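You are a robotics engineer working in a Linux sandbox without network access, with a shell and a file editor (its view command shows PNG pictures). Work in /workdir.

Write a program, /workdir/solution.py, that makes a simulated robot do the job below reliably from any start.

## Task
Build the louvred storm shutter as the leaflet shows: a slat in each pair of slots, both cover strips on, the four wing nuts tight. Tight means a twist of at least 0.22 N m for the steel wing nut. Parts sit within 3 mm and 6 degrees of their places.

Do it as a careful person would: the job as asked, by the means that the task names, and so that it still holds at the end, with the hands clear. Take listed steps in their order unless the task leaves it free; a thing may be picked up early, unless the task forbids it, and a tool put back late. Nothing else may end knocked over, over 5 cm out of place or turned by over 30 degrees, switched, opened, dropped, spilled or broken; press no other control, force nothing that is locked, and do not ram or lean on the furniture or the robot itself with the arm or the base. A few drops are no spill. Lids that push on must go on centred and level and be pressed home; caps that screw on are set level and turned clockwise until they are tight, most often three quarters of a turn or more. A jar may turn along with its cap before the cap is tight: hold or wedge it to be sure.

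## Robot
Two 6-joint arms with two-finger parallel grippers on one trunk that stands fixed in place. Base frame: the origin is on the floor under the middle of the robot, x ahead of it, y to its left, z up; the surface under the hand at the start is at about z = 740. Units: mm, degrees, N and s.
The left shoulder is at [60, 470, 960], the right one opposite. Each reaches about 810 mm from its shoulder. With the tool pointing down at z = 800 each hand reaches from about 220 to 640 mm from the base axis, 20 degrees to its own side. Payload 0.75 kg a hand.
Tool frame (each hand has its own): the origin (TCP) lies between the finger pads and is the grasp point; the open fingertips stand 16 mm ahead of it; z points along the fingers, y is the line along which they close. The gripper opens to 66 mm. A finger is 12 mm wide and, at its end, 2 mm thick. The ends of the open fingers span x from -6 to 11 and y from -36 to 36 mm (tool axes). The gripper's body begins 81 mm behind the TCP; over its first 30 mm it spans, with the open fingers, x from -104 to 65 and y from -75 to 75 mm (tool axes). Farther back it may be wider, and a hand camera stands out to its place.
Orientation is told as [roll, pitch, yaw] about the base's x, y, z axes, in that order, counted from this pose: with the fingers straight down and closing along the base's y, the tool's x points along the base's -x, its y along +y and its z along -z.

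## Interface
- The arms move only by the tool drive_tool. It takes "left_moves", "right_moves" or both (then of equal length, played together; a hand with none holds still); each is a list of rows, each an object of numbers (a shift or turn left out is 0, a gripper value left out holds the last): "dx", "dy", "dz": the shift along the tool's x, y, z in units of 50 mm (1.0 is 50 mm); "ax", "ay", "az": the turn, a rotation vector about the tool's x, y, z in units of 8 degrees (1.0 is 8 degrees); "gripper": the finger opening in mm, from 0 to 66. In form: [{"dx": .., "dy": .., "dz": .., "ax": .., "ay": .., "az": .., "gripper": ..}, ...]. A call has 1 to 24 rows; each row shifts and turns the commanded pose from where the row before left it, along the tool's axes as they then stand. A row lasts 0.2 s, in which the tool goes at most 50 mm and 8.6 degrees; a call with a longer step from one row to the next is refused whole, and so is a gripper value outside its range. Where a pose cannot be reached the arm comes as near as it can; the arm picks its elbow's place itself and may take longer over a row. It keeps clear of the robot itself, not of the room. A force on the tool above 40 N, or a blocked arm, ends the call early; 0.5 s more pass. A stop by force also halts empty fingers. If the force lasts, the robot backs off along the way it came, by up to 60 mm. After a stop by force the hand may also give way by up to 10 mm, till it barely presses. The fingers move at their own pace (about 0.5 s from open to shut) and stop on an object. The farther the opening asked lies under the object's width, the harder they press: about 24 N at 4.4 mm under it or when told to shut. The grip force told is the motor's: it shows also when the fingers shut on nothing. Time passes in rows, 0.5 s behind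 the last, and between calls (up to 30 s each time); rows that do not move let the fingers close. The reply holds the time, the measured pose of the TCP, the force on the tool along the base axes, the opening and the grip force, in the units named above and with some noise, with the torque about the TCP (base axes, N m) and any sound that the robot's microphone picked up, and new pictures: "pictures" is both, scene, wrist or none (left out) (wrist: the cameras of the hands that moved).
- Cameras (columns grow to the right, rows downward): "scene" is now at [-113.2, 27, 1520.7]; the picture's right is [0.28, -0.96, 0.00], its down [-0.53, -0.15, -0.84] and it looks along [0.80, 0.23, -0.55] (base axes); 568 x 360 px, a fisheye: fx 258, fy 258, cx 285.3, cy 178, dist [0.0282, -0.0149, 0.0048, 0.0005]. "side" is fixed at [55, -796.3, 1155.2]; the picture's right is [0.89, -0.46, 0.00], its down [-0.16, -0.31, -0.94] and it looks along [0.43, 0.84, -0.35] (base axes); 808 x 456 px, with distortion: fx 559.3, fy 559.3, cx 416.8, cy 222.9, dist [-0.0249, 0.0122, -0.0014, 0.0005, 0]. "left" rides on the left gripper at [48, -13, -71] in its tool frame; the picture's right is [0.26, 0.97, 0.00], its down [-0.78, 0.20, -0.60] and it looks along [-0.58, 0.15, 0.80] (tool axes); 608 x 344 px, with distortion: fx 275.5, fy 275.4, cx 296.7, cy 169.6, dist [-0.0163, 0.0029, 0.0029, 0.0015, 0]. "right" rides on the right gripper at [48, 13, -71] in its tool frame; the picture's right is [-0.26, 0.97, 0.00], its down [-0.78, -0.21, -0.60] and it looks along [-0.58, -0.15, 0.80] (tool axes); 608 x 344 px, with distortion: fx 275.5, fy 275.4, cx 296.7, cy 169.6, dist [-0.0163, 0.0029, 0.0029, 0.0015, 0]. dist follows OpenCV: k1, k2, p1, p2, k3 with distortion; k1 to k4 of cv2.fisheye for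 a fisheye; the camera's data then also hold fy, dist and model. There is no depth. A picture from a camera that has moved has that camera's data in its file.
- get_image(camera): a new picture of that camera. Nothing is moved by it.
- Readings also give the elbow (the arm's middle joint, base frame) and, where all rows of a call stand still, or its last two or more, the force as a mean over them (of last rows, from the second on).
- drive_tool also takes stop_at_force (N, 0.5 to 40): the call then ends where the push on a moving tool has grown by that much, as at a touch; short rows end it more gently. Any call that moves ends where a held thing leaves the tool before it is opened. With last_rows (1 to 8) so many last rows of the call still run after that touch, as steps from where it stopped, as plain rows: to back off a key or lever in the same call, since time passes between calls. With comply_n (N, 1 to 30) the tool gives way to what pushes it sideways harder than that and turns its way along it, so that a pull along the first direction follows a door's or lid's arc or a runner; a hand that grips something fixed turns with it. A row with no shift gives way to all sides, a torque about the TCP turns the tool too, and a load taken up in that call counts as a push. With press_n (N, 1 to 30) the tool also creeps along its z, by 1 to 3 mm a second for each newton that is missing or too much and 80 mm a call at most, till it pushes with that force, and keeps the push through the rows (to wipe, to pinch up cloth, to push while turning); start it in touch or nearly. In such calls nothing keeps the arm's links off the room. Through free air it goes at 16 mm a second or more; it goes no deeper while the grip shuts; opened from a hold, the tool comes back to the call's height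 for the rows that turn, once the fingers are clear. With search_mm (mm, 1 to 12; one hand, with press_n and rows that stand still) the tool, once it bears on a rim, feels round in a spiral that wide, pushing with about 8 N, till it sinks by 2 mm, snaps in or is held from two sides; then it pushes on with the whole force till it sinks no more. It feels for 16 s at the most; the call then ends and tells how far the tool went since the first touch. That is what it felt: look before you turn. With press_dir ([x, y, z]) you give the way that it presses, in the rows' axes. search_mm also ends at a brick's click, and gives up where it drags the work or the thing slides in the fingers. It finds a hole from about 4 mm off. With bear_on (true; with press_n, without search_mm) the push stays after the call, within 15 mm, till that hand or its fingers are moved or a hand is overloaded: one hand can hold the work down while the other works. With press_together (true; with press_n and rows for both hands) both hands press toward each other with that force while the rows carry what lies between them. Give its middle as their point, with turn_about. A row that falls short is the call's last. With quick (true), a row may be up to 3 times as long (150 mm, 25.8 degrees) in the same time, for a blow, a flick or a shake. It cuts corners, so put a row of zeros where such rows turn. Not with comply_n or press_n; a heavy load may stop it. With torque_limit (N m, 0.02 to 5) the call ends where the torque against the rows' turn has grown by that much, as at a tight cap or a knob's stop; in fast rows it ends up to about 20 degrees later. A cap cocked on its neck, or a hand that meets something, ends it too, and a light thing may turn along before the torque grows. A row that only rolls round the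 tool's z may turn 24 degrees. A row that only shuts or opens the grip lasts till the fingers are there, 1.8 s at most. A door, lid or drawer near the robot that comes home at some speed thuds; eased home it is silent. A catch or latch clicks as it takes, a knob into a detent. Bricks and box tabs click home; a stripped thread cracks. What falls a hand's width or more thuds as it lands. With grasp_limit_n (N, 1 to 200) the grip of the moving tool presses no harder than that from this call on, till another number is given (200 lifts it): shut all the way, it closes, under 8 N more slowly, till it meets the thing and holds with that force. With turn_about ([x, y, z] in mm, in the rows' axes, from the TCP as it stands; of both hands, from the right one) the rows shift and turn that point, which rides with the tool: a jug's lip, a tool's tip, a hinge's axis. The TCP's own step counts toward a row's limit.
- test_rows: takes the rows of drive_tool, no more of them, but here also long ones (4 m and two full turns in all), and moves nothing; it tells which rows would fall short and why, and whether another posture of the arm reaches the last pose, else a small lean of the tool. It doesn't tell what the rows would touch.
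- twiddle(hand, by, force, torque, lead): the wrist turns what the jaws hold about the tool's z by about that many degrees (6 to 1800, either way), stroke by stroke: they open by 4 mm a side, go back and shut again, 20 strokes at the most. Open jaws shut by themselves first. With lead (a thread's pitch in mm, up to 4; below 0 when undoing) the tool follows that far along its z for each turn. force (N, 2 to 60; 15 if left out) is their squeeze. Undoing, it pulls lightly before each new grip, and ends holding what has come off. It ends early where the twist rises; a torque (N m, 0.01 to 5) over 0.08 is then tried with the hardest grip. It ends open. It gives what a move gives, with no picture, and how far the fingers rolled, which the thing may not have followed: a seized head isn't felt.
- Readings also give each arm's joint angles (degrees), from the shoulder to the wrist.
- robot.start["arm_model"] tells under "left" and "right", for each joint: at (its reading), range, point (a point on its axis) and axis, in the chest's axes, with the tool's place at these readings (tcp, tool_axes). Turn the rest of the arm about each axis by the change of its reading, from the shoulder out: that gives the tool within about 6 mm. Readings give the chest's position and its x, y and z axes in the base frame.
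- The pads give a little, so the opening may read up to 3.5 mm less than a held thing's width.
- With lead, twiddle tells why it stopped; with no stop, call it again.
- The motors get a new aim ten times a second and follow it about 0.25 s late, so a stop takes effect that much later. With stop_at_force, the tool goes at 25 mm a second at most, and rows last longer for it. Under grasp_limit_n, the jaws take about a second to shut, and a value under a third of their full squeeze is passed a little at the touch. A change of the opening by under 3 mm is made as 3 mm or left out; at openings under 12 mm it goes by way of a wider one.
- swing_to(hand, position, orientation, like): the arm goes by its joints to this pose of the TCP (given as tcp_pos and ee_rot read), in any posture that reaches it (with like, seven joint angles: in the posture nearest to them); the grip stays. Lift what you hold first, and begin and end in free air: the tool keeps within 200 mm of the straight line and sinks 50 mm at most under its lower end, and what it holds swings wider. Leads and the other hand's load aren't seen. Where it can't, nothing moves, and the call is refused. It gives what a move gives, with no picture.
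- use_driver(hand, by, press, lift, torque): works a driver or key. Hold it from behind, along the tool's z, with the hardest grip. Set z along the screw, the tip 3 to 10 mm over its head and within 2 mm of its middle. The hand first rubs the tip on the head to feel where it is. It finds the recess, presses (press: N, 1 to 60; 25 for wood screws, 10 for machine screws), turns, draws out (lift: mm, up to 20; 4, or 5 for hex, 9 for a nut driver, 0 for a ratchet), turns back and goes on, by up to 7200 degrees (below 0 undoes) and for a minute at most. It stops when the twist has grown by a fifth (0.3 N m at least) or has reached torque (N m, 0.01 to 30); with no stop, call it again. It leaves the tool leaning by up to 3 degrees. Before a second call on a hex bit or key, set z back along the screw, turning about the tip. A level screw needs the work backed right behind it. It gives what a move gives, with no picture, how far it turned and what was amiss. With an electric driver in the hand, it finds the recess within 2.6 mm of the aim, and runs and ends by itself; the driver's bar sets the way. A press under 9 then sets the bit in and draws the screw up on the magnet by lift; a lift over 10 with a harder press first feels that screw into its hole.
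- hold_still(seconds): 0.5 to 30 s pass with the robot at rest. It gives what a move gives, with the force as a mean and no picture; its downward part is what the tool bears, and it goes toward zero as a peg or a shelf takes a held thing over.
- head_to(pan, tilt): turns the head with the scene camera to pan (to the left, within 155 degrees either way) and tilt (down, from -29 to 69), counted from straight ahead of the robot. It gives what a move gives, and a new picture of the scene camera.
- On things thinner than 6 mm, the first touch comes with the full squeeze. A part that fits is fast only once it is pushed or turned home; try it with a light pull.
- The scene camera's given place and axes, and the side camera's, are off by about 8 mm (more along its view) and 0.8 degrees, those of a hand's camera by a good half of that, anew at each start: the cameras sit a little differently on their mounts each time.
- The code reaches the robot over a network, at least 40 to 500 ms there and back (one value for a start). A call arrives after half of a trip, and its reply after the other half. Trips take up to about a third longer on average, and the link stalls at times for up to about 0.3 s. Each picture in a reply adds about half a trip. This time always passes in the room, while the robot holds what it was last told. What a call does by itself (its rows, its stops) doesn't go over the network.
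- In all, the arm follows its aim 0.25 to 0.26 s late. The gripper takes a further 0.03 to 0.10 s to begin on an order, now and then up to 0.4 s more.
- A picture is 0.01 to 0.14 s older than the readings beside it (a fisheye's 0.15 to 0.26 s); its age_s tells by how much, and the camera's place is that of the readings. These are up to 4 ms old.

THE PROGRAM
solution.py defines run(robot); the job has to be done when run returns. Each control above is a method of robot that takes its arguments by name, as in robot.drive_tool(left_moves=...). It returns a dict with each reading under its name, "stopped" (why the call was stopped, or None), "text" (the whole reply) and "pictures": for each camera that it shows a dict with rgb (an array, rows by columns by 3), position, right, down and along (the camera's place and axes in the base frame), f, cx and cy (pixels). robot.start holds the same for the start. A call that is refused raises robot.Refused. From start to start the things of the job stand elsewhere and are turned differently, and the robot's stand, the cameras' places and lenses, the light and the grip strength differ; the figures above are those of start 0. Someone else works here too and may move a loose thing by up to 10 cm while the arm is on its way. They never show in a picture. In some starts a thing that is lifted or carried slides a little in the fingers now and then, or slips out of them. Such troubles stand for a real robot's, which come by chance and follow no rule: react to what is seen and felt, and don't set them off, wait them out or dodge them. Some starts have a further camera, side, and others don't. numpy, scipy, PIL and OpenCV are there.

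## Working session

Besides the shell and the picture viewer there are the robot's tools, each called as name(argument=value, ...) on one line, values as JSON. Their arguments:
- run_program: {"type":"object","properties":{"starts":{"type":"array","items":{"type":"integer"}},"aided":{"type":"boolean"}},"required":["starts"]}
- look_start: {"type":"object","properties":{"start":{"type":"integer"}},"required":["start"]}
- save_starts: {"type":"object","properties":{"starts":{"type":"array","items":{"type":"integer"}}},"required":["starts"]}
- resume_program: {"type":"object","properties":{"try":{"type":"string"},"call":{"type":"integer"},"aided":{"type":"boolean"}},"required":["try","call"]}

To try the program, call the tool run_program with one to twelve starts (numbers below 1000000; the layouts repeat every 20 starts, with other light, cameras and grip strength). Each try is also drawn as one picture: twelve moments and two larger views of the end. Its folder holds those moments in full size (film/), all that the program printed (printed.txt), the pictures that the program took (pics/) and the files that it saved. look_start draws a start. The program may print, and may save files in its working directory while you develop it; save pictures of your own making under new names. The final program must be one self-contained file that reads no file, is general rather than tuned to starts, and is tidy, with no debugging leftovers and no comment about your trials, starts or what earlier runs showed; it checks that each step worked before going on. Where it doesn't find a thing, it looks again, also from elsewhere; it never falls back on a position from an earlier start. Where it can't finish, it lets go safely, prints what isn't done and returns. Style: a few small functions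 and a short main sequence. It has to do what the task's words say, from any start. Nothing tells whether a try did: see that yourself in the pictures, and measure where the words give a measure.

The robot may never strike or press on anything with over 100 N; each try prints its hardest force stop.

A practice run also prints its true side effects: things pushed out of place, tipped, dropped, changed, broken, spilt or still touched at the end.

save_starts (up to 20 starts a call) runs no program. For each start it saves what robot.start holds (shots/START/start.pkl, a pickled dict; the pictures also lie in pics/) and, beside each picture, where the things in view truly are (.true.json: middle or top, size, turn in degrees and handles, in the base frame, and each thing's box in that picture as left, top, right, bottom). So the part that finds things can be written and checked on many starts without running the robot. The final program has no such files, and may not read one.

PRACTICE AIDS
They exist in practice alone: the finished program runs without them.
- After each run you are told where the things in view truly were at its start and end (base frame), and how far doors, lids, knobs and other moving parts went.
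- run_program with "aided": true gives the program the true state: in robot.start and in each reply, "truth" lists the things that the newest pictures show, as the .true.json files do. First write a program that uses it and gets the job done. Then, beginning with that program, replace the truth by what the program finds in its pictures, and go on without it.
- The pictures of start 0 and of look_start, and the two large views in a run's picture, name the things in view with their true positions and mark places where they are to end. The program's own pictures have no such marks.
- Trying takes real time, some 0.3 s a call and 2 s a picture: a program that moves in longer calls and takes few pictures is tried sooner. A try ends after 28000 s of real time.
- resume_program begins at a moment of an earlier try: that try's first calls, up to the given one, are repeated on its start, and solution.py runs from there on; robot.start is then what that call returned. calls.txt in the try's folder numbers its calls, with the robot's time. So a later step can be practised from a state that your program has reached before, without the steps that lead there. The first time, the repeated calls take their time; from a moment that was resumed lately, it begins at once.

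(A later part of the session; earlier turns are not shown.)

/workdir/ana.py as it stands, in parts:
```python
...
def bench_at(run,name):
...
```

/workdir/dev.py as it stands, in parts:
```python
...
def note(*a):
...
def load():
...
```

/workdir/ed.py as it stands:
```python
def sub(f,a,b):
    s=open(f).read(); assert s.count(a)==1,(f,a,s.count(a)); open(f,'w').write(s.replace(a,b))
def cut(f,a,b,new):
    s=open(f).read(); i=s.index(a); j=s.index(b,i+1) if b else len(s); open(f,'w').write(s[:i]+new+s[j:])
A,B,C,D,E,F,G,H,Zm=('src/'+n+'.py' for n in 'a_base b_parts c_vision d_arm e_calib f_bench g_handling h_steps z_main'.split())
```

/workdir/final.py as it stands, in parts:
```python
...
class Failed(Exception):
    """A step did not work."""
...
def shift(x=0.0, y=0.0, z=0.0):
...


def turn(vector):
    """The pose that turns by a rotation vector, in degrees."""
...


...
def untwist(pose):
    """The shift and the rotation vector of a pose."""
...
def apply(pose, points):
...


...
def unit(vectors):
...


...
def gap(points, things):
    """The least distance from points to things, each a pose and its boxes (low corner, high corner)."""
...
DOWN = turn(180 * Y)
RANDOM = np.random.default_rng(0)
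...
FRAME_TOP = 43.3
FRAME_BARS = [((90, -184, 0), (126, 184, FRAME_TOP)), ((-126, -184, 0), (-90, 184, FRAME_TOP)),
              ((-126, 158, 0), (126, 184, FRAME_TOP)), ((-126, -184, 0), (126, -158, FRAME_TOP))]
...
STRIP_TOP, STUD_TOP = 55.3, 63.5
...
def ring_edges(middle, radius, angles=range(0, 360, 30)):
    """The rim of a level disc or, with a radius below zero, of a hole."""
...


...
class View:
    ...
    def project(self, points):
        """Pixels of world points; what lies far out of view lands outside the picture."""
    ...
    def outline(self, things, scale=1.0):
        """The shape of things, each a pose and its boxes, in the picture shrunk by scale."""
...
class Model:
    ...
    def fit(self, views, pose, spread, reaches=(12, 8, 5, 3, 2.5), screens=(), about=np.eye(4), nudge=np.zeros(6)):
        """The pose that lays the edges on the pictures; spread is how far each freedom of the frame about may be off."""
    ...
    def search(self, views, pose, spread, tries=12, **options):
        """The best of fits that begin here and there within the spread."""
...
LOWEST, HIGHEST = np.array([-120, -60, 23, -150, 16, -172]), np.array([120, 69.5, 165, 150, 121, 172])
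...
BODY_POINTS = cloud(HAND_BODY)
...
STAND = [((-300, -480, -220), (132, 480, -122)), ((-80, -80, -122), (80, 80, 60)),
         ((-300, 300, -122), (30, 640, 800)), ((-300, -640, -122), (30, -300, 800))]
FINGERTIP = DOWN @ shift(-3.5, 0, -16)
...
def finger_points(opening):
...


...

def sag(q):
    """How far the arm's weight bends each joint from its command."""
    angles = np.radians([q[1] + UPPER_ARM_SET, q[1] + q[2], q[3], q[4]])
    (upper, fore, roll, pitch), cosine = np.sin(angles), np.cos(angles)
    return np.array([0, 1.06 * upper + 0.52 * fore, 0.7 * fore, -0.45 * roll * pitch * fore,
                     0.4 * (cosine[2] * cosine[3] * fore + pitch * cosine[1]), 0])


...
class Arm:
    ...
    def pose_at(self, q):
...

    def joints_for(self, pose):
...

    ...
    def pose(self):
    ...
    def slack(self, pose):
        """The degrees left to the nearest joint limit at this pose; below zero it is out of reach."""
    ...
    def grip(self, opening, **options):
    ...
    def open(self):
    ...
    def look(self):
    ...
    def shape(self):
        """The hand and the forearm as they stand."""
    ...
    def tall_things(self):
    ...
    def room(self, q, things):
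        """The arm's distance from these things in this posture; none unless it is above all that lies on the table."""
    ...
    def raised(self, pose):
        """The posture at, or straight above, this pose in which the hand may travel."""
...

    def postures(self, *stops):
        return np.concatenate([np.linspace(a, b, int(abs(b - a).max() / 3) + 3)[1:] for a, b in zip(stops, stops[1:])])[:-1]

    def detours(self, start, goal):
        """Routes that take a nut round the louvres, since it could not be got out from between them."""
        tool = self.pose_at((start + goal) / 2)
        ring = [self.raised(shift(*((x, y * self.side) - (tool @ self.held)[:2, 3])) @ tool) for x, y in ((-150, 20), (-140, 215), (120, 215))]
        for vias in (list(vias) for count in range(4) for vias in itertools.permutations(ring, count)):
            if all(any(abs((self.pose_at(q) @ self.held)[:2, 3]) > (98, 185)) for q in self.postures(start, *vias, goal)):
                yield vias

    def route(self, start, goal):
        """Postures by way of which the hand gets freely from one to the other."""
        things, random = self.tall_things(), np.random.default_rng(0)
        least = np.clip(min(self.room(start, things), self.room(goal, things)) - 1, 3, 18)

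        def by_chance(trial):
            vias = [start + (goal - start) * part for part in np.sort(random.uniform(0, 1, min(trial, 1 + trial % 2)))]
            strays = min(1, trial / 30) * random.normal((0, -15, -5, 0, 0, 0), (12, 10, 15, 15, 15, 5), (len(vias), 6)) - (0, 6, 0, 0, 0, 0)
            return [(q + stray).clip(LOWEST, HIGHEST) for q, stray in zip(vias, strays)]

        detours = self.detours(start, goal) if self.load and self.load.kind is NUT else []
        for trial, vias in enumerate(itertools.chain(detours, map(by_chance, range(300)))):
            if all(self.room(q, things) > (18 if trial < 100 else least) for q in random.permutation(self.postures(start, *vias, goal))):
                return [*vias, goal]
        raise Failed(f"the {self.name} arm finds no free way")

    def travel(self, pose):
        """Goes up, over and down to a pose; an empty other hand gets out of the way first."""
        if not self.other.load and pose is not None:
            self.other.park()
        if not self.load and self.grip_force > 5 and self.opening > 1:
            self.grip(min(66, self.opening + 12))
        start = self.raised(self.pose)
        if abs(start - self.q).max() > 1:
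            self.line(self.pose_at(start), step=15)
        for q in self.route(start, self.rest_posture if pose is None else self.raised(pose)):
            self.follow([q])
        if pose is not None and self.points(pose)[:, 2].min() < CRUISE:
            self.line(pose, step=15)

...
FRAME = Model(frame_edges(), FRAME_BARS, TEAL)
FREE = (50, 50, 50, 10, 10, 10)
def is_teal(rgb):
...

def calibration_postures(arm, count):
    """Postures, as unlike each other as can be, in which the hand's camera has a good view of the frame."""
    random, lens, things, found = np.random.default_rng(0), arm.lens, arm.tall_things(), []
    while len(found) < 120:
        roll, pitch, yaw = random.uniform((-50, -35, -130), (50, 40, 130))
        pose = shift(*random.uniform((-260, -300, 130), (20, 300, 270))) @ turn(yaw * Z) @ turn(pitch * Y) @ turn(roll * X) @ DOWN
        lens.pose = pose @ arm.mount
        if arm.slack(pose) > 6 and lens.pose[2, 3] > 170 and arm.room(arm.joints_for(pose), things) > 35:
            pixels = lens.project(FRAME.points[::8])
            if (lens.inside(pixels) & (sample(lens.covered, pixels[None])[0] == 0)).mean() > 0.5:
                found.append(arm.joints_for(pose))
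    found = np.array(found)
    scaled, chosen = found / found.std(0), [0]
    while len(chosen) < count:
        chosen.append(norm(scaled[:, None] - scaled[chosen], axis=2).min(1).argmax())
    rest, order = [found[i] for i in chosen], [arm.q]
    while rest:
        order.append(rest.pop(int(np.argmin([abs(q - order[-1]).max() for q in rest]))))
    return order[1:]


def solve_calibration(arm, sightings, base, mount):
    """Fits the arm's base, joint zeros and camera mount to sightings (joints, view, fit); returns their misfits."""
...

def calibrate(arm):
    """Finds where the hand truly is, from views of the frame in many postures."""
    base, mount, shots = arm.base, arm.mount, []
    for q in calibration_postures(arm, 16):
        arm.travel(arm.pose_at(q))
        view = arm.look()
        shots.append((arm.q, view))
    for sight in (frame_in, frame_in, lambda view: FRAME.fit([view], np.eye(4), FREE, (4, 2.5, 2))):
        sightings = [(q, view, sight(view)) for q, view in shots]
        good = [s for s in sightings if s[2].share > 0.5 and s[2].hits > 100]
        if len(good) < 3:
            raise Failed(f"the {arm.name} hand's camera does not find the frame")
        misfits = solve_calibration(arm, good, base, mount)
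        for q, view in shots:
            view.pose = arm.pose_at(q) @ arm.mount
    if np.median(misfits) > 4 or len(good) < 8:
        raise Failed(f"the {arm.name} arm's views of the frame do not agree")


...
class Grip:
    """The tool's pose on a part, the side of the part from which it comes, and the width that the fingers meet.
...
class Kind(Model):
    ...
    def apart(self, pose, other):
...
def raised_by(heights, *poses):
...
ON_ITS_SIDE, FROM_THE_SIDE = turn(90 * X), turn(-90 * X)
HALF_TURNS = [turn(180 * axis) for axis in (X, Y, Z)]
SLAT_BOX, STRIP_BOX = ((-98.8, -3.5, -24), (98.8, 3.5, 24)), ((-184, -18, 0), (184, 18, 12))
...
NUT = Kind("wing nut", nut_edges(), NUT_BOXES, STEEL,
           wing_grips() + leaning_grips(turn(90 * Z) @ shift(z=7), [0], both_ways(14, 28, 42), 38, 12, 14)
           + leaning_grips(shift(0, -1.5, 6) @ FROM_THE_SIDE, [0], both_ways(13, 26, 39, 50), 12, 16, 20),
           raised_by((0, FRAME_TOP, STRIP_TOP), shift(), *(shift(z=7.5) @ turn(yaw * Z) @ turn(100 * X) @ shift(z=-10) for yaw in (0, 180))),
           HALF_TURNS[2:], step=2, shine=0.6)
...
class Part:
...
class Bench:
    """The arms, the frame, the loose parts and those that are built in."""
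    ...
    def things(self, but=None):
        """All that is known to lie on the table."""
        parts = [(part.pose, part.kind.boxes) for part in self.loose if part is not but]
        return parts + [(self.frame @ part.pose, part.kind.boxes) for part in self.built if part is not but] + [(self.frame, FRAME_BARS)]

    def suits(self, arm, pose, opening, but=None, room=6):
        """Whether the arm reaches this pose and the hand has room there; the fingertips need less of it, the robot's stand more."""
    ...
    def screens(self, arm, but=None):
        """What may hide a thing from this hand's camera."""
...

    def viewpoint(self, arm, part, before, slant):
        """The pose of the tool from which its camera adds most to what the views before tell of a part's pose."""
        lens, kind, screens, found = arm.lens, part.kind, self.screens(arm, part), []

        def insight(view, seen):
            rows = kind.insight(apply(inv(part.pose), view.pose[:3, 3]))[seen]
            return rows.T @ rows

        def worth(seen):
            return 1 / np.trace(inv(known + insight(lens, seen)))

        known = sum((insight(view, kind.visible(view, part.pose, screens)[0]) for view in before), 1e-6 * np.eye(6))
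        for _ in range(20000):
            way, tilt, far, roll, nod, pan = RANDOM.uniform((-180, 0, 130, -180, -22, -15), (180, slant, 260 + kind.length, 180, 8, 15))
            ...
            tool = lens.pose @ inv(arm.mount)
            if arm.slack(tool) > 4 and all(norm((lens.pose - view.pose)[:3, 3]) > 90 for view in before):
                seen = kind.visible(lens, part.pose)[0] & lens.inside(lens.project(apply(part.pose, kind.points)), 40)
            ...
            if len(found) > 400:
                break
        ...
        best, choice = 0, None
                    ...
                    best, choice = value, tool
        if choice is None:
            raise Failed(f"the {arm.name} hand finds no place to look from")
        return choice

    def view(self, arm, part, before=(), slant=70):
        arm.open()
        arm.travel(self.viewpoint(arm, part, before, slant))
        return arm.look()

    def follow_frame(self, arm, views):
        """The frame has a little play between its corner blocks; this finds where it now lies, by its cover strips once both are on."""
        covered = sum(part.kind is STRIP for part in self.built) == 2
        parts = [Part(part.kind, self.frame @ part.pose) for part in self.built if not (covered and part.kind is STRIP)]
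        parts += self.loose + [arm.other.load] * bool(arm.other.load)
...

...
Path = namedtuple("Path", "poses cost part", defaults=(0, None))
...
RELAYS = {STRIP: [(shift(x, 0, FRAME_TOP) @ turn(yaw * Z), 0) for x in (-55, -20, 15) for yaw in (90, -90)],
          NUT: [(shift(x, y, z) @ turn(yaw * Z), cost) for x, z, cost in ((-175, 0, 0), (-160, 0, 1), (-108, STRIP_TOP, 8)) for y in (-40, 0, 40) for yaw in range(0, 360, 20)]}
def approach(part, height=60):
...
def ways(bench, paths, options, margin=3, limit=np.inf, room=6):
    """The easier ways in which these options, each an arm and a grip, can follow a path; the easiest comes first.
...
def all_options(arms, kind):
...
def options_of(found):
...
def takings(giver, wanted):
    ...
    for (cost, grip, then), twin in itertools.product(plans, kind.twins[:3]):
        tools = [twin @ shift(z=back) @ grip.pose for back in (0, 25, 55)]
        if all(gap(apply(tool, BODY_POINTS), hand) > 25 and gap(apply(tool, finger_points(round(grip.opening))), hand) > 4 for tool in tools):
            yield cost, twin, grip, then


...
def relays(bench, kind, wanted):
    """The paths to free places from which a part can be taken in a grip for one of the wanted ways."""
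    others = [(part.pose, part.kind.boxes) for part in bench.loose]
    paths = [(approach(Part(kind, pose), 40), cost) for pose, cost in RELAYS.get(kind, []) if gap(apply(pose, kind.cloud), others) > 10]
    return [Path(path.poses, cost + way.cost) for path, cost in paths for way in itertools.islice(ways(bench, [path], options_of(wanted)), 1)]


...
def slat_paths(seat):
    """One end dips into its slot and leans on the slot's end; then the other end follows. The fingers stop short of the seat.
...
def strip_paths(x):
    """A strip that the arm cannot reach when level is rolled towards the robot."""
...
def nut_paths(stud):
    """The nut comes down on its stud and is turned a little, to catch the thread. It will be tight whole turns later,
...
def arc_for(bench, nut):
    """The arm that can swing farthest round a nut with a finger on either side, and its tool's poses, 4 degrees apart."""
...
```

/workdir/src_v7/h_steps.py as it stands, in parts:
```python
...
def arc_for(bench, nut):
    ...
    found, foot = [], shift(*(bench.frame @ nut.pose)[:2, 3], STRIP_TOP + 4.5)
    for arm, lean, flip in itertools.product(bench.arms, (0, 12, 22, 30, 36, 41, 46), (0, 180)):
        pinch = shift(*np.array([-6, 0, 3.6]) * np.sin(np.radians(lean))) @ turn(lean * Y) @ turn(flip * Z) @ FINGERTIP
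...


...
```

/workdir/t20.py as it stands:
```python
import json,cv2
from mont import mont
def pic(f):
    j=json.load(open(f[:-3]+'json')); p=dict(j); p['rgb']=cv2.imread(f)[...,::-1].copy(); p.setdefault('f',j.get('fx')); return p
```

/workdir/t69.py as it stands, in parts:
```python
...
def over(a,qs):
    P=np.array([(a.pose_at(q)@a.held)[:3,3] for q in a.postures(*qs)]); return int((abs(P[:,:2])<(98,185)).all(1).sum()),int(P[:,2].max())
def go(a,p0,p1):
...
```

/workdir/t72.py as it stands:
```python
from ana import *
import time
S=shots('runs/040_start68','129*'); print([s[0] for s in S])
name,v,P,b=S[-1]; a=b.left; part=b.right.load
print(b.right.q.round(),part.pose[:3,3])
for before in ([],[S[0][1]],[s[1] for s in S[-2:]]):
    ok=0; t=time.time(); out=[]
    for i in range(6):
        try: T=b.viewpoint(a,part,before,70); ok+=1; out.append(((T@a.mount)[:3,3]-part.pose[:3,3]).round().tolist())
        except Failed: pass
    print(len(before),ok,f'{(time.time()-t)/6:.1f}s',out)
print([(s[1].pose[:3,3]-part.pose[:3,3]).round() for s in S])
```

```bash
cd /workdir; export OMP_NUM_THREADS=1 OPENBLAS_NUM_THREADS=1; python - <<'E'
from ed import *
sub(F,'''    def viewpoint(self, arm, part, before, slant):
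        """The pose of the tool from which its camera adds most to what the views before tell of a part's pose."""
''','''    def viewpoint(self, arm, part, before, slant, spacing):
        """The pose of the tool, if any is found, from which its camera adds most to what the views before tell of a part's pose."""
''')
sub(F,"[:3, 3]) > 90 for view in before):","[:3, 3]) > spacing for view in before):")
cut(F,'''        if choice is None:
            raise Failed(f"the {arm.name} hand finds no place''','    def follow_frame','''        return choice

    def view(self, arm, part, before=(), slant=70):
        arm.open()
        for spacing in (90, 90, 70, 50, 30):
            if (pose := self.viewpoint(arm, part, before, slant, spacing)) is not None:
                arm.travel(pose)
                return arm.look()
        raise Failed(f"the {arm.name} hand finds no place to look from")

''')
E
cat > t73.py <<'E'
from ana import *
def bench(x,y):
    b=bench_at('runs/040_start62','step13'); b.whim=0; b.frame=np.eye(4); b.loose=[]
    for a in b.arms:
        a.base=inv(shift(x,y,740))@a.shoulder; a.zero=np.zeros(6); a.q=a.rest_posture; a.leaflet=(shift(220),LEAFLET_BOXES)
    return b
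for x,y in [tuple(map(int,s.split(','))) for s in sys.argv[1:]]:
    b=bench(x,y); all_=b.built; out=[]
    def best(paths,kind):
        w=next(ways(b,paths,all_options(b.arms,kind)),None); return f'{w.arm.name[0]}{w.cost:.0f}' if w else 'NONE'
    for i,s in enumerate(SLOTS):
        b.built=all_[:i]; out.append(best(slat_paths(shift(0,s,23.3)@turn(45*X)),SLAT))
    out.append('|')
    for i,s in enumerate(STRIPS):
        b.built=all_[:8+i]; out.append(best(strip_paths(s),STRIP))
    out.append('|')
    for i,s in enumerate(STUDS):
        b.built=all_[:10+i]; o=best(nut_paths(s),NUT); b.built=all_[:11+i]
        try: a,arc=arc_for(b,all_[10+i]); o+=f'/{a.name[0]}{4*len(arc)}'
        except Failed: o+='/NOARC'
        out.append(o)
    print(x,y,*out,flush=True)
E
(python t73.py 540,100 540,-100 540,0 540,50 > o1.txt 2>&1 &); python t73.py 390,-100 390,0 490,0 590,0 340,0; sleep 5; cat o1.txt
```

```text
390 -100 r1 r1 r1 r1 r1 r0 r0 r10 | r1 r0 | l2/l140 r0/r280 l0/l280 r0/r280
390 0 r1 r1 r1 r1 r1 r1 r1 r10 | l3 l0 | l1/l280 r1/r280 l0/l280 r0/r280
490 0 r3 r2 r1 r1 r1 r1 r0 r10 | l14 l1 | l3/l128 r3/r128 l0/l280 r0/r280
590 0 r16 r6 r5 r4 r3 r2 r2 r11 | NONE l3 | l10/l44 r9/r44 l1/l280 r1/r280
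340 0 r1 r1 r1 r1 r1 r1 r1 r11 | l2 l4 | l0/l280 r0/r280 l0/r152 r0/l152
540 100 l4 l11 r8 r4 r4 r3 r2 r11 | l15 l0 | l2/l128 r11/NOARC l0/l280 r1/r280
540 -100 r2 r1 r1 r1 r1 r1 r1 r10 | r15 r0 | l11/NOARC r2/r128 l1/l280 r0/r280
540 0 r5 r4 r3 r2 r1 r1 r1 r11 | l30 l2 | l4/l88 r4/r88 l0/l280 r0/r280
540 50 l17 r6 r4 r3 r2 r1 r1 r11 | l21 l1 | l3/l112 r8/r68 l0/l280 r0/r280
```

```bash
cd /workdir; export OMP_NUM_THREADS=1 OPENBLAS_NUM_THREADS=1; sed -i 's/(0, 12, 22, 30, 36, 41, 46), (0, 180))/(0, 12, 22, 30, 36, 41, 46, 51, 56, 61), (0, 180))/' src/h_steps.py; sed -i "s|o+=f'/{a.name\[0\]}{4\*len(arc)}'|o+=f'/{a.name[0]}{4*len(arc)}@{np.degrees(np.arccos(-arc[0][2,2])):.0f}'|" t73.py; (python t73.py 540,100 540,-100 540,0 540,50 > o1.txt 2>&1 &); python t73.py 540,-50 490,100 490,-100 440,0; sleep 5; cat o1.txt
```

```text
540 -50 r4 r2 r1 r1 r1 r1 r1 r11 | r21 r1 | l7/l68@46 r3/r112@41 l0/l280@0 r0/r280@0
490 100 l3 l4 r4 r3 r2 r1 r1 r11 | l5 l0 | l1/l280@0 r7/r76@46 l0/l280@0 r1/r280@0
490 -100 r1 r1 r1 r0 r0 r0 r0 r10 | r5 r0 | l7/l76@46 r1/r280@0 l1/l280@0 r0/r280@0
440 0 r1 r1 r1 r1 r1 r0 r0 r10 | l6 l1 | l1/l172@12 r1/r172@12 l0/l280@0 r0/r280@0
540 100 l4 l11 r8 r4 r4 r3 r2 r11 | l15 l0 | l2/l128@36 r11/r40@51 l0/l280@0 r1/r280@0
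540 -100 r2 r1 r1 r1 r1 r1 r1 r10 | r15 r0 | l11/l40@51 r2/r128@36 l1/l280@0 r0/r280@0
540 0 r5 r4 r3 r2 r1 r1 r1 r11 | l30 l2 | l4/l88@41 r4/r88@41 l0/l280@0 r0/r280@0
540 50 l17 r6 r4 r3 r2 r1 r1 r11 | l21 l1 | l3/l112@41 r8/r68@46 l0/l280@0 r0/r280@0
```

```bash
cd /workdir; export OMP_NUM_THREADS=1 OPENBLAS_NUM_THREADS=1; python - <<'E'
from ed import *
sub(H,"(0, 12, 22, 30, 36, 41, 46, 51, 56, 61)","(0, 12, 22, 30, 36, 41, 46, 51, 56)")
sub(E,'''def calibration_postures(arm, count):''','''def calibration_postures(arm, count, random):''')
sub(E,'''    random, lens, things, found = np.random.default_rng(0), arm.lens, arm.tall_things(), []
''','''    lens, things, found = arm.lens, arm.tall_things(), []
''')
cut(E,'def calibrate(arm):',None,'''def calibrate(arm, seed):
    """Finds where the hand truly is, from views of the frame in many postures; tells whether the views agree."""
    base, zero, mount, shots = arm.base, arm.zero, arm.mount, []
    for q in calibration_postures(arm, 16, np.random.default_rng(seed)):
        arm.travel(arm.pose_at(q))
        view = arm.look()
        shots.append((arm.q, view))
    for sight in (frame_in, frame_in, lambda view: FRAME.fit([view], np.eye(4), FREE, (4, 2.5, 2))):
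        sightings = [(q, view, sight(view)) for q, view in shots]
        good = [(q, view, fit) for q, view, fit in sightings if fit.share > 0.5 and fit.hits > 100]
        misfits = solve_calibration(arm, good, base, mount)
        for q, view in shots:
            view.pose = arm.pose_at(q) @ arm.mount
        note("calib", arm.name, len(good), misfits)
    note(arm.zero, untwist(inv(base) @ arm.base), untwist(inv(mount) @ arm.mount))
    agree = len(good) >= 8 and np.median(misfits) < 4
    if not agree:
        arm.base, arm.zero, arm.mount = base, zero, mount
    return agree
''')
sub(Zm,'''        calibrate(arm)
''','''        if not any(calibrate(arm, seed) for seed in range(3)):
            raise Failed(f"the {arm.name} hand's views of the frame do not agree")
''')
E
cat build.py head.txt; python build.py final.py; awk 'length>135{print NR": "$0}' final.py
```

```text
"""Joins src/*.py into one file without the development lines."""
import ast,glob,re,sys
text=''.join(open(f).read() for f in sorted(glob.glob('/workdir/src/*.py')))
tree=ast.parse(text); drop=set()
for n in ast.walk(tree):
    if isinstance(n,ast.Expr) and isinstance(n.value,ast.Call) and getattr(n.value.func,'id','') in('note','sketch'):
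        drop|=set(range(n.lineno,n.end_lineno+1))
lines=[l for i,l in enumerate(text.split('\n'),1) if i not in drop]
text='\n'.join(lines)
text=re.sub(r'^( +)(ok|o) = ',r'\1',text,flags=re.M)
text=text.replace('except Failed as trouble:\n            if not tries_left','except Failed:\n            if not tries_left')
text=open('/workdir/head.txt').read()+text
ast.parse(text)
open(sys.argv[1],'w').write(text); print(len(text.split('\n')),'lines')
"""Builds the louvred storm shutter: eight slats, two cover strips, four tight wing nuts.

The arms are soft and their readings are off, so each is first calibrated on the frame with its own camera.
Every part is found by its edges, measured again in the fingers by the other hand's camera, set in, and checked.
"""
1570 lines
155:     edges = ring_edges(12 * Z, -4.15) + ring_edges(12 * Z, 7.2, flanks) + [(a, b, -up, out) for a, b, up, out in ring_edges(0 * Z, 8.6, flanks)]
278:         points = self.points + self.radius * (unit(abs(facing[1:].T) * self.first + abs(facing[:1].T) * self.second) - self.first - self.second)
330:                 return np.concatenate([((v.project(apply(start @ by @ back, m.points)) - m.pixels) * m.normals).sum(1) for v, m in zip(views, matches)])
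399:         low, high, thick = (np.interp(-back, (-16, 12, 40, 72), v) for v in ((-1.5, -12, -23, -33), (8.5, 16, 24, 33), (2, 15, 27, 27)))
615:         ring = [self.raised(shift(*((x, y * self.side) - (tool @ self.held)[:2, 3])) @ tool) for x, y in ((-150, 20), (-140, 215), (120, 215))]
627:             strays = min(1, trial / 30) * random.normal((0, -15, -5, 0, 0, 0), (12, 10, 15, 15, 15, 5), (len(vias), 6)) - (0, 6, 0, 0, 0, 0)
632:             if all(self.room(q, things) > (18 if trial < 100 else least) for q in random.permutation(self.postures(start, *vias, goal))):
698:         _, score, _, place = cv2.minMaxLoc(cv2.matchTemplate(teal, np.float32(view.outline([(rolled, FRAME_BARS)], 0.25)), cv2.TM_CCORR))
779:     """A kind of part. Its rests are the poses in which it may lie, the usual one first; its twins are the turns that leave it the same."""
796:     return [Grip(place @ shift(offset, 0, 5 * abs(np.sin(np.radians(lean)))) @ turn(flip * Z) @ turn(lean * Y) @ FINGERTIP, width, spare,
832:              [*raised_by((0, 12, FRAME_TOP, 60), shift()), shift(0, 6, 18) @ ON_ITS_SIDE], [shift(z=6) @ half @ shift(z=-6) for half in HALF_TURNS])
836:            raised_by((0, FRAME_TOP, STRIP_TOP), shift(), *(shift(z=7.5) @ turn(yaw * Z) @ turn(100 * X) @ shift(z=-10) for yaw in (0, 180))),
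884:         looks = np.where(cv2.dilate(is_teal(view.rgb), np.ones((9, 9))), cv2.morphologyEx(looks, cv2.MORPH_OPEN, np.ones((3, 3))), looks)
899:         return parts + [(self.frame @ part.pose, part.kind.boxes) for part in self.built if part is not but] + [(self.frame, FRAME_BARS)]
930:             way, tilt, far, roll, nod, pan = RANDOM.uniform((-180, 0, 130, -180, -22, -15), (180, slant, 260 + kind.length, 180, 8, 15))
931:             lens.pose = shift(*part.pose[:3, 3]) @ turn(way * Z) @ turn(tilt * Y) @ shift(z=far) @ DOWN @ turn(roll * Z) @ turn((nod, pan, 0))
938:         things = self.things() + [(part.pose, kind.boxes), arm.leaflet, (arm.base, STAND)] + (arm.other.shape() if arm.other.load else [])
957:         """The frame has a little play between its corner blocks; this finds where it now lies, by its cover strips once both are on."""
977:                     place = shift(*arm.base[:2, 3], 250) @ turn((angle * arm.side + self.whim * RANDOM.uniform(-1, 1)) * Z) @ shift(out)
991:         """Parts that the pictures may show in these rests, the surest first; each comes with its sureness, which is over 1.2 beyond doubt."""
998:             peaks = [(score, Part(kind, shift(*(low + step * cell)) @ turn(yaw * Z) @ rest)) for score, cell, yaw in peaks[:150] if score > 0.15]
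1051:           NUT: [(shift(x, y, z) @ turn(yaw * Z), cost) for x, z, cost in ((-175, 0, 0), (-160, 0, 1), (-108, STRIP_TOP, 8)) for y in (-40, 0, 40) for yaw in range(0, 360, 20)]}
1070:         if way.cost < limit and all(bench.suits(way.arm, pose @ way.grip.pose, way.grip.opening, way.path.part, room) for pose in way.path.poses):
1130:     fit = part.kind.search([view], part.pose, (2, 2, 0, 0, 0, 2000 / part.kind.length), 20, reaches=(7, 4, 3, 2.5), screens=bench.things(part), about=part.level)
1153:             far = kind.search(views, arm.pose @ before, (5, 1.2, 7, 2, 3 + 700 / kind.length, 1.2), 80, reaches=(12, 7, 4, 2.5, 2), **pads)
1172:         if all(gap(apply(tool, BODY_POINTS), hand) > 25 and gap(apply(tool, finger_points(round(grip.opening))), hand) > 4 for tool in tools):
1182:         tool = shift(*(middle + place)) @ turn(yaw * Z) @ turn(pitch * Y) @ turn((roll - 60 * giver.side) * X) @ turn(trial * 180 * Z) @ DOWN
1185:         if giver.slack(tool) > 6 and (slack := min(giver.slack(tool), giver.slack(pose @ retreat @ inv(giver.held)), *map(taker.slack, theirs))) > 6:
1214:     paths = [(approach(Part(kind, pose), 40), cost) for pose, cost in RELAYS.get(kind, []) if gap(apply(pose, kind.cloud), others) > 10]
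1215:     return [Path(path.poses, cost + way.cost) for path, cost in paths for way in itertools.islice(ways(bench, [path], options_of(wanted)), 1)]
1393:     return [Path([shift(*stud, z) @ turn((yaw - spin) * Z) for z, spin in ((STUD_TOP + 22, 0), (STUD_TOP + 2.5, 0), (STUD_TOP, 30), (STRIP_TOP + 1, end))], (60 - end) / 6)
1433:             fits = [NUT.fit(views, bench.frame @ guess, (1.2, 1.2, 3, 1, 1, 10), (8, 5, 3, 2.5), bench.screens(arm, nut)) for guess in guesses]
1568:         print(f"Stopped, because {trouble}. Not done: " + ", ".join(f"the {name} at {place}" for name, _, places in stages for place in places))
```

```bash
cd /workdir; export OMP_NUM_THREADS=1 OPENBLAS_NUM_THREADS=1; cp -r src src_v8; cat > e10.py <<'E'
from ed import *
sub(B,'''    edges = ring_edges(12 * Z, -4.15) + ring_edges(12 * Z, 7.2, flanks) + [(a, b, -up, out) for a, b, up, out in ring_edges(0 * Z, 8.6, flanks)]
''','''    edges = ring_edges(12 * Z, -4.15) + ring_edges(12 * Z, 7.2, flanks)
    edges += [(a, b, -up, out) for a, b, up, out in ring_edges(0 * Z, 8.6, flanks)]
''')
sub(C,'''        points = self.points + self.radius * (unit(abs(facing[1:].T) * self.first + abs(facing[:1].T) * self.second) - self.first - self.second)
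''','''        outwards = unit(abs(facing[1:].T) * self.first + abs(facing[:1].T) * self.second)
        points = self.points + self.radius * (outwards - self.first - self.second)
''')
sub(C,'''                return np.concatenate([((v.project(apply(start @ by @ back, m.points)) - m.pixels) * m.normals).sum(1) for v, m in zip(views, matches)])
''','''                return np.concatenate([((view.project(apply(start @ by @ back, m.points)) - m.pixels) * m.normals).sum(1)
                                       for view, m in zip(views, matches)])
''')
sub(D,'''        low, high, thick = (np.interp(-back, (-16, 12, 40, 72), v) for v in ((-1.5, -12, -23, -33), (8.5, 16, 24, 33), (2, 15, 27, 27)))
''','''        low, high, thick = (np.interp(-back, (-16, 12, 40, 72), taper)
                            for taper in ((-1.5, -12, -23, -33), (8.5, 16, 24, 33), (2, 15, 27, 27)))
''')
cut(D,'    def postures(self','    def travel(','''    def detours(self, start, goal):
        """Ways round the louvres for a nut, which could not be got out from between them."""
        tool = self.pose_at((start + goal) / 2)
        shifts = np.array([(-150, 20), (-140, 215), (120, 215)]) * (1, self.side) - (tool @ self.held)[:2, 3]
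        ring = [self.raised(shift(*by) @ tool) for by in shifts]
        for vias in (vias for count in range(4) for vias in itertools.permutations(ring, count)):
            if all(any(abs((self.pose_at(q) @ self.held)[:2, 3]) > (98, 185)) for q in postures_along(start, *vias, goal)):
                yield vias

    def route(self, start, goal):
        """Postures by way of which the hand gets freely from one to the other."""
        things, random = self.tall_things(), np.random.default_rng(0)
        least = np.clip(min(self.room(start, things), self.room(goal, things)) - 1, 3, 18)

        def by_chance(trial):
            vias = [start + (goal - start) * part for part in np.sort(random.uniform(0, 1, min(trial, 1 + trial % 2)))]
            strays = min(1, trial / 30) * random.normal((0, -15, -5, 0, 0, 0), (12, 10, 15, 15, 15, 5), (len(vias), 6))
            return [(q + stray - (0, 6, 0, 0, 0, 0)).clip(LOWEST, HIGHEST) for q, stray in zip(vias, strays)]

        detours = self.detours(start, goal) if self.load and self.load.kind is NUT else []
        for trial, vias in enumerate(itertools.chain(detours, map(by_chance, range(300)))):
            postures = random.permutation(postures_along(start, *vias, goal))
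            if all(self.room(q, things) > (18 if trial < 100 else least) for q in postures):
                return [*vias, goal]
        raise Failed(f"the {self.name} arm finds no free way")

''')
sub(D,'''def sag(q):''','''def postures_along(*stops):
    """The postures that lie between these, some degrees apart."""
    return np.concatenate([np.linspace(a, b, int(abs(b - a).max() / 3) + 3)[1:] for a, b in zip(stops, stops[1:])])[:-1]


def sag(q):''')
sub(E,'''        _, score, _, place = cv2.minMaxLoc(cv2.matchTemplate(teal, np.float32(view.outline([(rolled, FRAME_BARS)], 0.25)), cv2.TM_CCORR))
''','''        bars = np.float32(view.outline([(rolled, FRAME_BARS)], 0.25))
        _, score, _, place = cv2.minMaxLoc(cv2.matchTemplate(teal, bars, cv2.TM_CCORR))
''')
sub(E,'''    while len(found) < 120:
''','''    for _ in range(200000):
''')
sub(E,'''                found.append(arm.joints_for(pose))
''','''                found.append(arm.joints_for(pose))
        if len(found) == 120:
            break
    else:
        raise Failed(f"the frame is beyond the reach of the {arm.name} hand")
''')
sub(F,'''    """A kind of part. Its rests are the poses in which it may lie, the usual one first; its twins are the turns that leave it the same."""
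''','''    """A kind of part. Its rests are the poses in which it may lie, the usual one first;
    its twins are the turns that leave it the same."""
''')
sub(F,'''    return [Grip(place @ shift(offset, 0, 5 * abs(np.sin(np.radians(lean)))) @ turn(flip * Z) @ turn(lean * Y) @ FINGERTIP, width, spare,
                 cost + abs(offset) / 25 + abs(lean) / 12 + (lean < 0))
''','''    return [Grip(place @ shift(offset, 0, 5 * abs(np.sin(np.radians(lean)))) @ turn(flip * Z) @ turn(lean * Y) @ FINGERTIP,
                 width, spare, cost + abs(offset) / 25 + abs(lean) / 12 + (lean < 0))
''')
sub(F,'''shift(0, 6, 18) @ ON_ITS_SIDE], [shift(z=6) @ half''','''shift(0, 6, 18) @ ON_ITS_SIDE],
             [shift(z=6) @ half''')
sub(F,'''           raised_by((0, FRAME_TOP, STRIP_TOP), shift(), *(shift(z=7.5) @ turn(yaw * Z) @ turn(100 * X) @ shift(z=-10) for yaw in (0, 180))),
''','''           raised_by((0, FRAME_TOP, STRIP_TOP), shift(), TOPPLED, turn(180 * Z) @ TOPPLED),
''')
sub(F,'''HALF_TURNS = [''','''TOPPLED = shift(z=7.5) @ turn(100 * X) @ shift(z=-10)
HALF_TURNS = [''')
sub(F,'''        looks = np.where(cv2.dilate(is_teal(view.rgb), np.ones((9, 9))), cv2.morphologyEx(looks, cv2.MORPH_OPEN, np.ones((3, 3))), looks)
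''','''        fringes = cv2.dilate(is_teal(view.rgb), np.ones((9, 9)))
        looks = np.where(fringes, cv2.morphologyEx(looks, cv2.MORPH_OPEN, np.ones((3, 3))), looks)
''')
sub(F,'''        parts = [(part.pose, part.kind.boxes) for part in self.loose if part is not but]
        return parts + [(self.frame @ part.pose, part.kind.boxes) for part in self.built if part is not but] + [(self.frame, FRAME_BARS)]
''','''        loose = [(part.pose, part.kind.boxes) for part in self.loose if part is not but]
        built = [(self.frame @ part.pose, part.kind.boxes) for part in self.built if part is not but]
        return loose + built + [(self.frame, FRAME_BARS)]
''')
sub(F,'''            way, tilt, far, roll, nod, pan = RANDOM.uniform((-180, 0, 130, -180, -22, -15), (180, slant, 260 + kind.length, 180, 8, 15))
            lens.pose = shift(*part.pose[:3, 3]) @ turn(way * Z) @ turn(tilt * Y) @ shift(z=far) @ DOWN @ turn(roll * Z) @ turn((nod, pan, 0))
''','''            way, tilt, far = RANDOM.uniform((-180, 0, 130), (180, slant, 260 + kind.length))
            roll, nod, pan = RANDOM.uniform((-180, -22, -15), (180, 8, 15))
            facing = shift(*part.pose[:3, 3]) @ turn(way * Z) @ turn(tilt * Y) @ shift(z=far) @ DOWN
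            lens.pose = facing @ turn(roll * Z) @ turn((nod, pan, 0))
''')
sub(F,'''        things = self.things() + [(part.pose, kind.boxes), arm.leaflet, (arm.base, STAND)] + (arm.other.shape() if arm.other.load else [])
''','''        things = self.things() + [(part.pose, kind.boxes), arm.leaflet, (arm.base, STAND)]
        things += arm.other.shape() if arm.other.load else []
''')
sub(F,'''"""The frame has a little play between its corner blocks; this finds where it now lies, by its cover strips once both are on."""''',
'''"""Finds where the frame now lies, since it has some play between its corner blocks."""''')
sub(F,'''                    place = shift(*arm.base[:2, 3], 250) @ turn((angle * arm.side + self.whim * RANDOM.uniform(-1, 1)) * Z) @ shift(out)
                    arm.travel(place @ turn(pitch * Y) @ DOWN)
''','''                    yaw = angle * arm.side + self.whim * RANDOM.uniform(-1, 1)
                    arm.travel(shift(*arm.base[:2, 3], 250) @ turn(yaw * Z) @ shift(out) @ turn(pitch * Y) @ DOWN)
''')
sub(F,'''"""Parts that the pictures may show in these rests, the surest first; each comes with its sureness, which is over 1.2 beyond doubt."""''',
'''"""Parts that the pictures may show in these rests, each with its sureness; the surest comes first."""''')
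sub(F,'''            peaks = [(score, Part(kind, shift(*(low + step * cell)) @ turn(yaw * Z) @ rest)) for score, cell, yaw in peaks[:150] if score > 0.15]
''','''            peaks = [(score, Part(kind, shift(*(low + step * cell)) @ turn(yaw * Z) @ rest))
                     for score, cell, yaw in peaks[:150] if score > 0.15]
''')
sub(G,'''for x, z, cost in ((-175, 0, 0), (-160, 0, 1), (-108, STRIP_TOP, 8)) for y in''','''for x, z, cost in ((-175, 0, 0), (-160, 0, 1), (-108, STRIP_TOP, 8))
                for y in''')
sub(G,'''        if way.cost < limit and all(bench.suits(way.arm, pose @ way.grip.pose, way.grip.opening, way.path.part, room) for pose in way.path.poses):
            limit = min(limit, way.cost + 4)
''','''        cost, arm, grip, path = way
        if cost < limit and all(bench.suits(arm, pose @ grip.pose, grip.opening, path.part, room) for pose in path.poses):
            limit = min(limit, cost + 4)
''')
sub(G,'''    fit = part.kind.search([view], part.pose, (2, 2, 0, 0, 0, 2000 / part.kind.length), 20, reaches=(7, 4, 3, 2.5), screens=bench.things(part), about=part.level)
''','''    fit = part.kind.search([view], part.pose, (2, 2, 0, 0, 0, 2000 / part.kind.length), 20,
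                           reaches=(7, 4, 3, 2.5), screens=bench.things(part), about=part.level)
''')
sub(G,'''            far = kind.search(views, arm.pose @ before, (5, 1.2, 7, 2, 3 + 700 / kind.length, 1.2), 80, reaches=(12, 7, 4, 2.5, 2), **pads)
''','''            slide = (5, 1.2, 7, 2, 3 + 700 / kind.length, 1.2)
            far = kind.search(views, arm.pose @ before, slide, 80, reaches=(12, 7, 4, 2.5, 2), **pads)
''')
sub(G,'''        tools = [twin @ shift(z=back) @ grip.pose for back in (0, 25, 55)]
        if all(gap(apply(tool, BODY_POINTS), hand) > 25 and gap(apply(tool, finger_points(round(grip.opening))), hand) > 4 for tool in tools):
''','''        tools, fingers = [twin @ shift(z=back) @ grip.pose for back in (0, 25, 55)], finger_points(round(grip.opening))
        if all(gap(apply(tool, BODY_POINTS), hand) > 25 and gap(apply(tool, fingers), hand) > 4 for tool in tools):
''')
sub(G,'''        tool = shift(*(middle + place)) @ turn(yaw * Z) @ turn(pitch * Y) @ turn((roll - 60 * giver.side) * X) @ turn(trial * 180 * Z) @ DOWN
''','''        lean = turn(yaw * Z) @ turn(pitch * Y) @ turn((roll - 60 * giver.side) * X)
        tool = shift(*(middle + place)) @ lean @ turn(trial * 180 * Z) @ DOWN
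''')
sub(G,'''        if giver.slack(tool) > 6 and (slack := min(giver.slack(tool), giver.slack(pose @ retreat @ inv(giver.held)), *map(taker.slack, theirs))) > 6:
''','''        mine = [tool, pose @ retreat @ inv(giver.held)]
        if giver.slack(tool) > 6 and (slack := min(*map(giver.slack, mine), *map(taker.slack, theirs))) > 6:
''')
sub(G,'''    others = [(part.pose, part.kind.boxes) for part in bench.loose]
    paths = [(approach(Part(kind, pose), 40), cost) for pose, cost in RELAYS.get(kind, []) if gap(apply(pose, kind.cloud), others) > 10]
    return [Path(path.poses, cost + way.cost) for path, cost in paths for way in itertools.islice(ways(bench, [path], options_of(wanted)), 1)]
''','''    others, options, found = [(part.pose, part.kind.boxes) for part in bench.loose], options_of(wanted), []
    for pose, cost in RELAYS.get(kind, []):
        path = approach(Part(kind, pose), 40)
        if gap(apply(pose, kind.cloud), others) > 10 and (way := next(ways(bench, [path], options), None)):
            found.append(Path(path.poses, cost + way.cost))
    return found
''')
sub(H,'''    return [Path([shift(*stud, z) @ turn((yaw - spin) * Z) for z, spin in ((STUD_TOP + 22, 0), (STUD_TOP + 2.5, 0), (STUD_TOP, 30), (STRIP_TOP + 1, end))], (60 - end) / 6)
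''','''    stages = ((STUD_TOP + 22, 0), (STUD_TOP + 2.5, 0), (STUD_TOP, 30))
    return [Path([shift(*stud, z) @ turn((yaw - spin) * Z) for z, spin in (*stages, (STRIP_TOP + 1, end))], (60 - end) / 6)
''')
sub(H,'''            fits = [NUT.fit(views, bench.frame @ guess, (1.2, 1.2, 3, 1, 1, 10), (8, 5, 3, 2.5), bench.screens(arm, nut)) for guess in guesses]
''','''            screens = bench.screens(arm, nut)
            fits = [NUT.fit(views, bench.frame @ guess, (1.2, 1.2, 3, 1, 1, 10), (8, 5, 3, 2.5), screens) for guess in guesses]
''')
sub(Zm,'''        print(f"Stopped, because {trouble}. Not done: " + ", ".join(f"the {name} at {place}" for name, _, places in stages for place in places))
''','''        undone = ", ".join(f"the {name} at {place}" for name, _, places in stages for place in places)
        print(f"Stopped, because {trouble}. Not done: {undone}.")
''')
sub('t69.py','a.postures(*qs)','postures_along(*qs)')
E
python e10.py && python build.py final.py && awk 'length>132{print NR": "$0}' final.py; (timeout 500 python t69.py 17 > o1.txt 2>&1 &) ; python t62.py 039_start28:5:2; python t72.py 2>&1 | tail -3 | cut -c1-200; sleep 45; cat o1.txt | cut -c1-200
```

```text
1604 lines
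103: NUT_HALF = np.array([((3.5, -5, 0), (7, 5, 12)), ((-5, 3.5, 0), (5, 7, 12)), ((7, -2, 8), (19, 2, 13)), ((14, -2, 13), (18, 2, 19))])
321:         return Match(points[free], np.flatnonzero(seen)[free], (pixels + offset[:, None] * normal)[free], normal[free], weight[free])
1050:         """Finds the loose parts: first those that plainly lie as usual, then, from near by, those that are in doubt or have fallen."""
1251:     things = bench.things() + bench.rack + [(bench.frame, [((-126, -184, 0), (126, 184, STUD_TOP))]), arm.leaflet, (arm.base, STAND)]
1281:     urgent = [part for part in parts if part.astray or kind is NUT and gap(part.pose[None, :3, 3], [(bench.frame, FRAME_BARS)]) < 65]
1285:         yield from ways(bench, sources, options_of(way for arm in bench.arms for way in ways(bench, paths, all_options([arm], kind))))
1312:     """Brings a part to the start of one of the paths, with its lie in the fingers measured; returns the arm and the path's poses."""
1464:             guesses = [shift(*nut.pose[:2, 3], z) @ turn(yaw * Z) for z in (STRIP_TOP + 1, STUD_TOP - 2) for yaw in range(0, 180, 15)]
1503:     """Pinches a nut and swings it along an arc, in small steps once it resists; tells whether it comes to the twist that is wanted."""
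039_start28:5:2 missing [0, 0, 1] 1s
   1.21 2 [ -30. -171.   52.] 133 [ 0.23  0.97 -0.12] True
   0.5 5 [  62. -191.   44.] -7 [ 0.63 -0.12  0.76] True
   0.34 3 [153. -50.  55.] -82 [-0.4   0.72 -0.57] True
   0.32 1 [138. -32.  69.] -35 [0.02 1.   0.06] True
   17s
    try: T=b.viewpoint(a,part,before,70); ok+=1; out.append(((T@a.mount)[:3,3]-part.pose[:3,3]).round().tolist())
           ~~~~~~~~~~~^^^^^^^^^^^^^^^^^^
TypeError: Bench.viewpoint() missing 1 required positional argument: 'spacing'
== 17 runs/039_start17 10 [[-119.0, -479.0], [206.0, -396.0], [188.0, -511.0], [224.0, -329.0]]
 (108, 120) good left 0.4: pick r [ 188. -511.] c1 -> relay [-108. -40.  55.] 1via over/top (0, 104); pick l [-108. -40.] c0 -> stud 3via over/top (0, 113) 25s
 (108, -120) good right 2.0: pick r [ 206. -396.] c1 -> stud 0via over/top (0, 100) 5s
 (-108, 120) good left 0.4: pick r [-119. -479.] c1 -> relay [-108. -40.  55.] 1via over/top (0, 111); pick l [-108. -40.] c0 -> stud 1via over/top (0, 103) 25s
```

```bash
cd /workdir; export OMP_NUM_THREADS=1 OPENBLAS_NUM_THREADS=1; cp -r src src_v9; python build.py solution.py; grep -nE "note\(|sketch\(|open\(['\"]|pickle|TODO|debug" solution.py; python -m pyflakes solution.py 2>&1 | head; python - <<'E'
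import importlib.util,pickle,time
s=importlib.util.spec_from_file_location('sol','solution.py'); m=importlib.util.module_from_spec(s); s.loader.exec_module(m)
import numpy as np
class R: start=pickle.load(open('shots/2/start.pkl','rb'))
b=m.Bench(R)
for a in b.arms: a.base=m.inv(m.shift(540,-50,740))@a.shoulder
for a in b.arms:
    t=time.time(); print(len(m.calibration_postures(a,16,np.random.default_rng(1))),time.time()-t)
print(m.solve_calibration(a,[],a.base,a.mount))
E
sed -n '/^def close_on/,/^def steady/p;/^def stroke/,/^def spin_home/p;/^def prepare/,$p' solution.py
```

```text
1604 lines
python3.13: No module named pyflakes
16 0.43858814239501953
16 0.3162267208099365
[]
def close_on(arm, part, grip):
    """Goes in on a part, shuts the fingers and checks that they hold it."""
    clear, above, near, goal = (part.pose @ shift(*grip.side * back) @ grip.pose for back in (45, 26, 1, 0))
    tips = [(3.5, y, 16) for y in (-grip.width / 2, grip.width / 2)]
    arm.grip(grip.opening)
    arm.line(above)
    arm.settle(above, 1.5, tips, part.pose[:3, :3] @ grip.side)
    arm.line(near, step=4)
    if arm.miss(goal, tips) < 8:
        arm.settle(goal, 0.9, tips, tries=6)
        off = untwist(inv(goal) @ arm.pose)
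        arm.grip(0)
        if max(1, grip.width - 4.5) <= arm.opening < grip.width + 2.5:
            arm.load, arm.held = part, inv(grip.hold @ twist(off * (1, 0, 1, 0, 1, 0)))
            return
        arm.grip(max(grip.opening, arm.opening + 6))
    arm.line(clear)
    raise Failed(f"the fingers miss the {part.kind.name}")


def steady(arm, pose, tolerance):
def stroke(arm, arc, axis):
    """Pinches a nut and swings it along an arc, in small steps once it resists; tells whether it comes to the twist that is wanted."""
    postures, twists = np.array([arm.joints_for(pose) for pose in arc]), [0]
    arm.settle(arc[0], 1.8, tries=10)
    if arm.grip(0) > 10:
        arm.follow([*postures[2:-1:2], postures[-1]], torque_limit=TWIST / 2)
    step = norm(postures - arm.q, axis=1).argmin()
    for q in postures[step + 1:]:
        if arm.opening < 10 or min(twists[-2:]) > TWIST:
            break
        arm.follow([q])
        twists.append(arm.torque + np.cross((arm.pose[:3, 3] - axis) @ arm.base[:3, :3] / 1000, arm.force)[2])
    return min(twists[-2:]) > TWIST


def spin_home(bench, nut):
def prepare(bench, robot):
    """Finds the frame, and then where the hands truly are."""
    for arm in bench.arms:
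        arm.follow([arm.rest_posture], gripper=66)
    view, frame = find_frame(robot)
    leaflet = find_leaflet(view, frame)
    for arm in bench.arms:
        arm.base, arm.leaflet = inv(frame) @ arm.shoulder, leaflet
    for arm in bench.arms:
        if not any(calibrate(arm, seed) for seed in range(3)):
            raise Failed(f"the {arm.name} hand's views of the frame do not agree")


def persist(bench, step, place):
    """Tries a step until it works, and tells whether it did; with empty hands, each new try begins with a new look at the table."""
    for tries in range(4):
        try:
            bench.whim = 1.5 * tries
            if (tries or not bench.loose) and not any(arm.load for arm in bench.arms):
                bench.survey()
            step(bench, place)
            return True
        except Failed as trouble:
            print(f"A try has failed: {trouble}.")
    return False


def withdraw(bench):
    """Empties the hands and takes them clear of the work."""
    for arm in sorted(bench.arms, key=lambda arm: not arm.load):
        try:
            if arm.load:
                lay_aside(bench, arm)
            arm.park()
        except (Failed, arm.robot.Refused) as trouble:
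            print(f"The {arm.name} hand is not clear: {trouble}.")


def run(robot):
    stages = [("slat", fit_slat, list(SLOTS)), ("cover strip", fit_strip, list(STRIPS)), ("wing nut", fit_nut, list(STUDS))]
    bench = Bench(robot)
    try:
        prepare(bench, robot)
        for name, step, places in stages:
            for place in places * 2:
                if place in places and persist(bench, step, place):
                    places.remove(place)
            if places:
                raise Failed(f"a {name} cannot be fitted")
        print("The shutter is built.")
    except (Failed, robot.Refused) as trouble:
        undone = ", ".join(f"the {name} at {place}" for name, _, places in stages for place in places)
        print(f"Stopped, because {trouble}. Not done: {undone}.")
    withdraw(bench)
```

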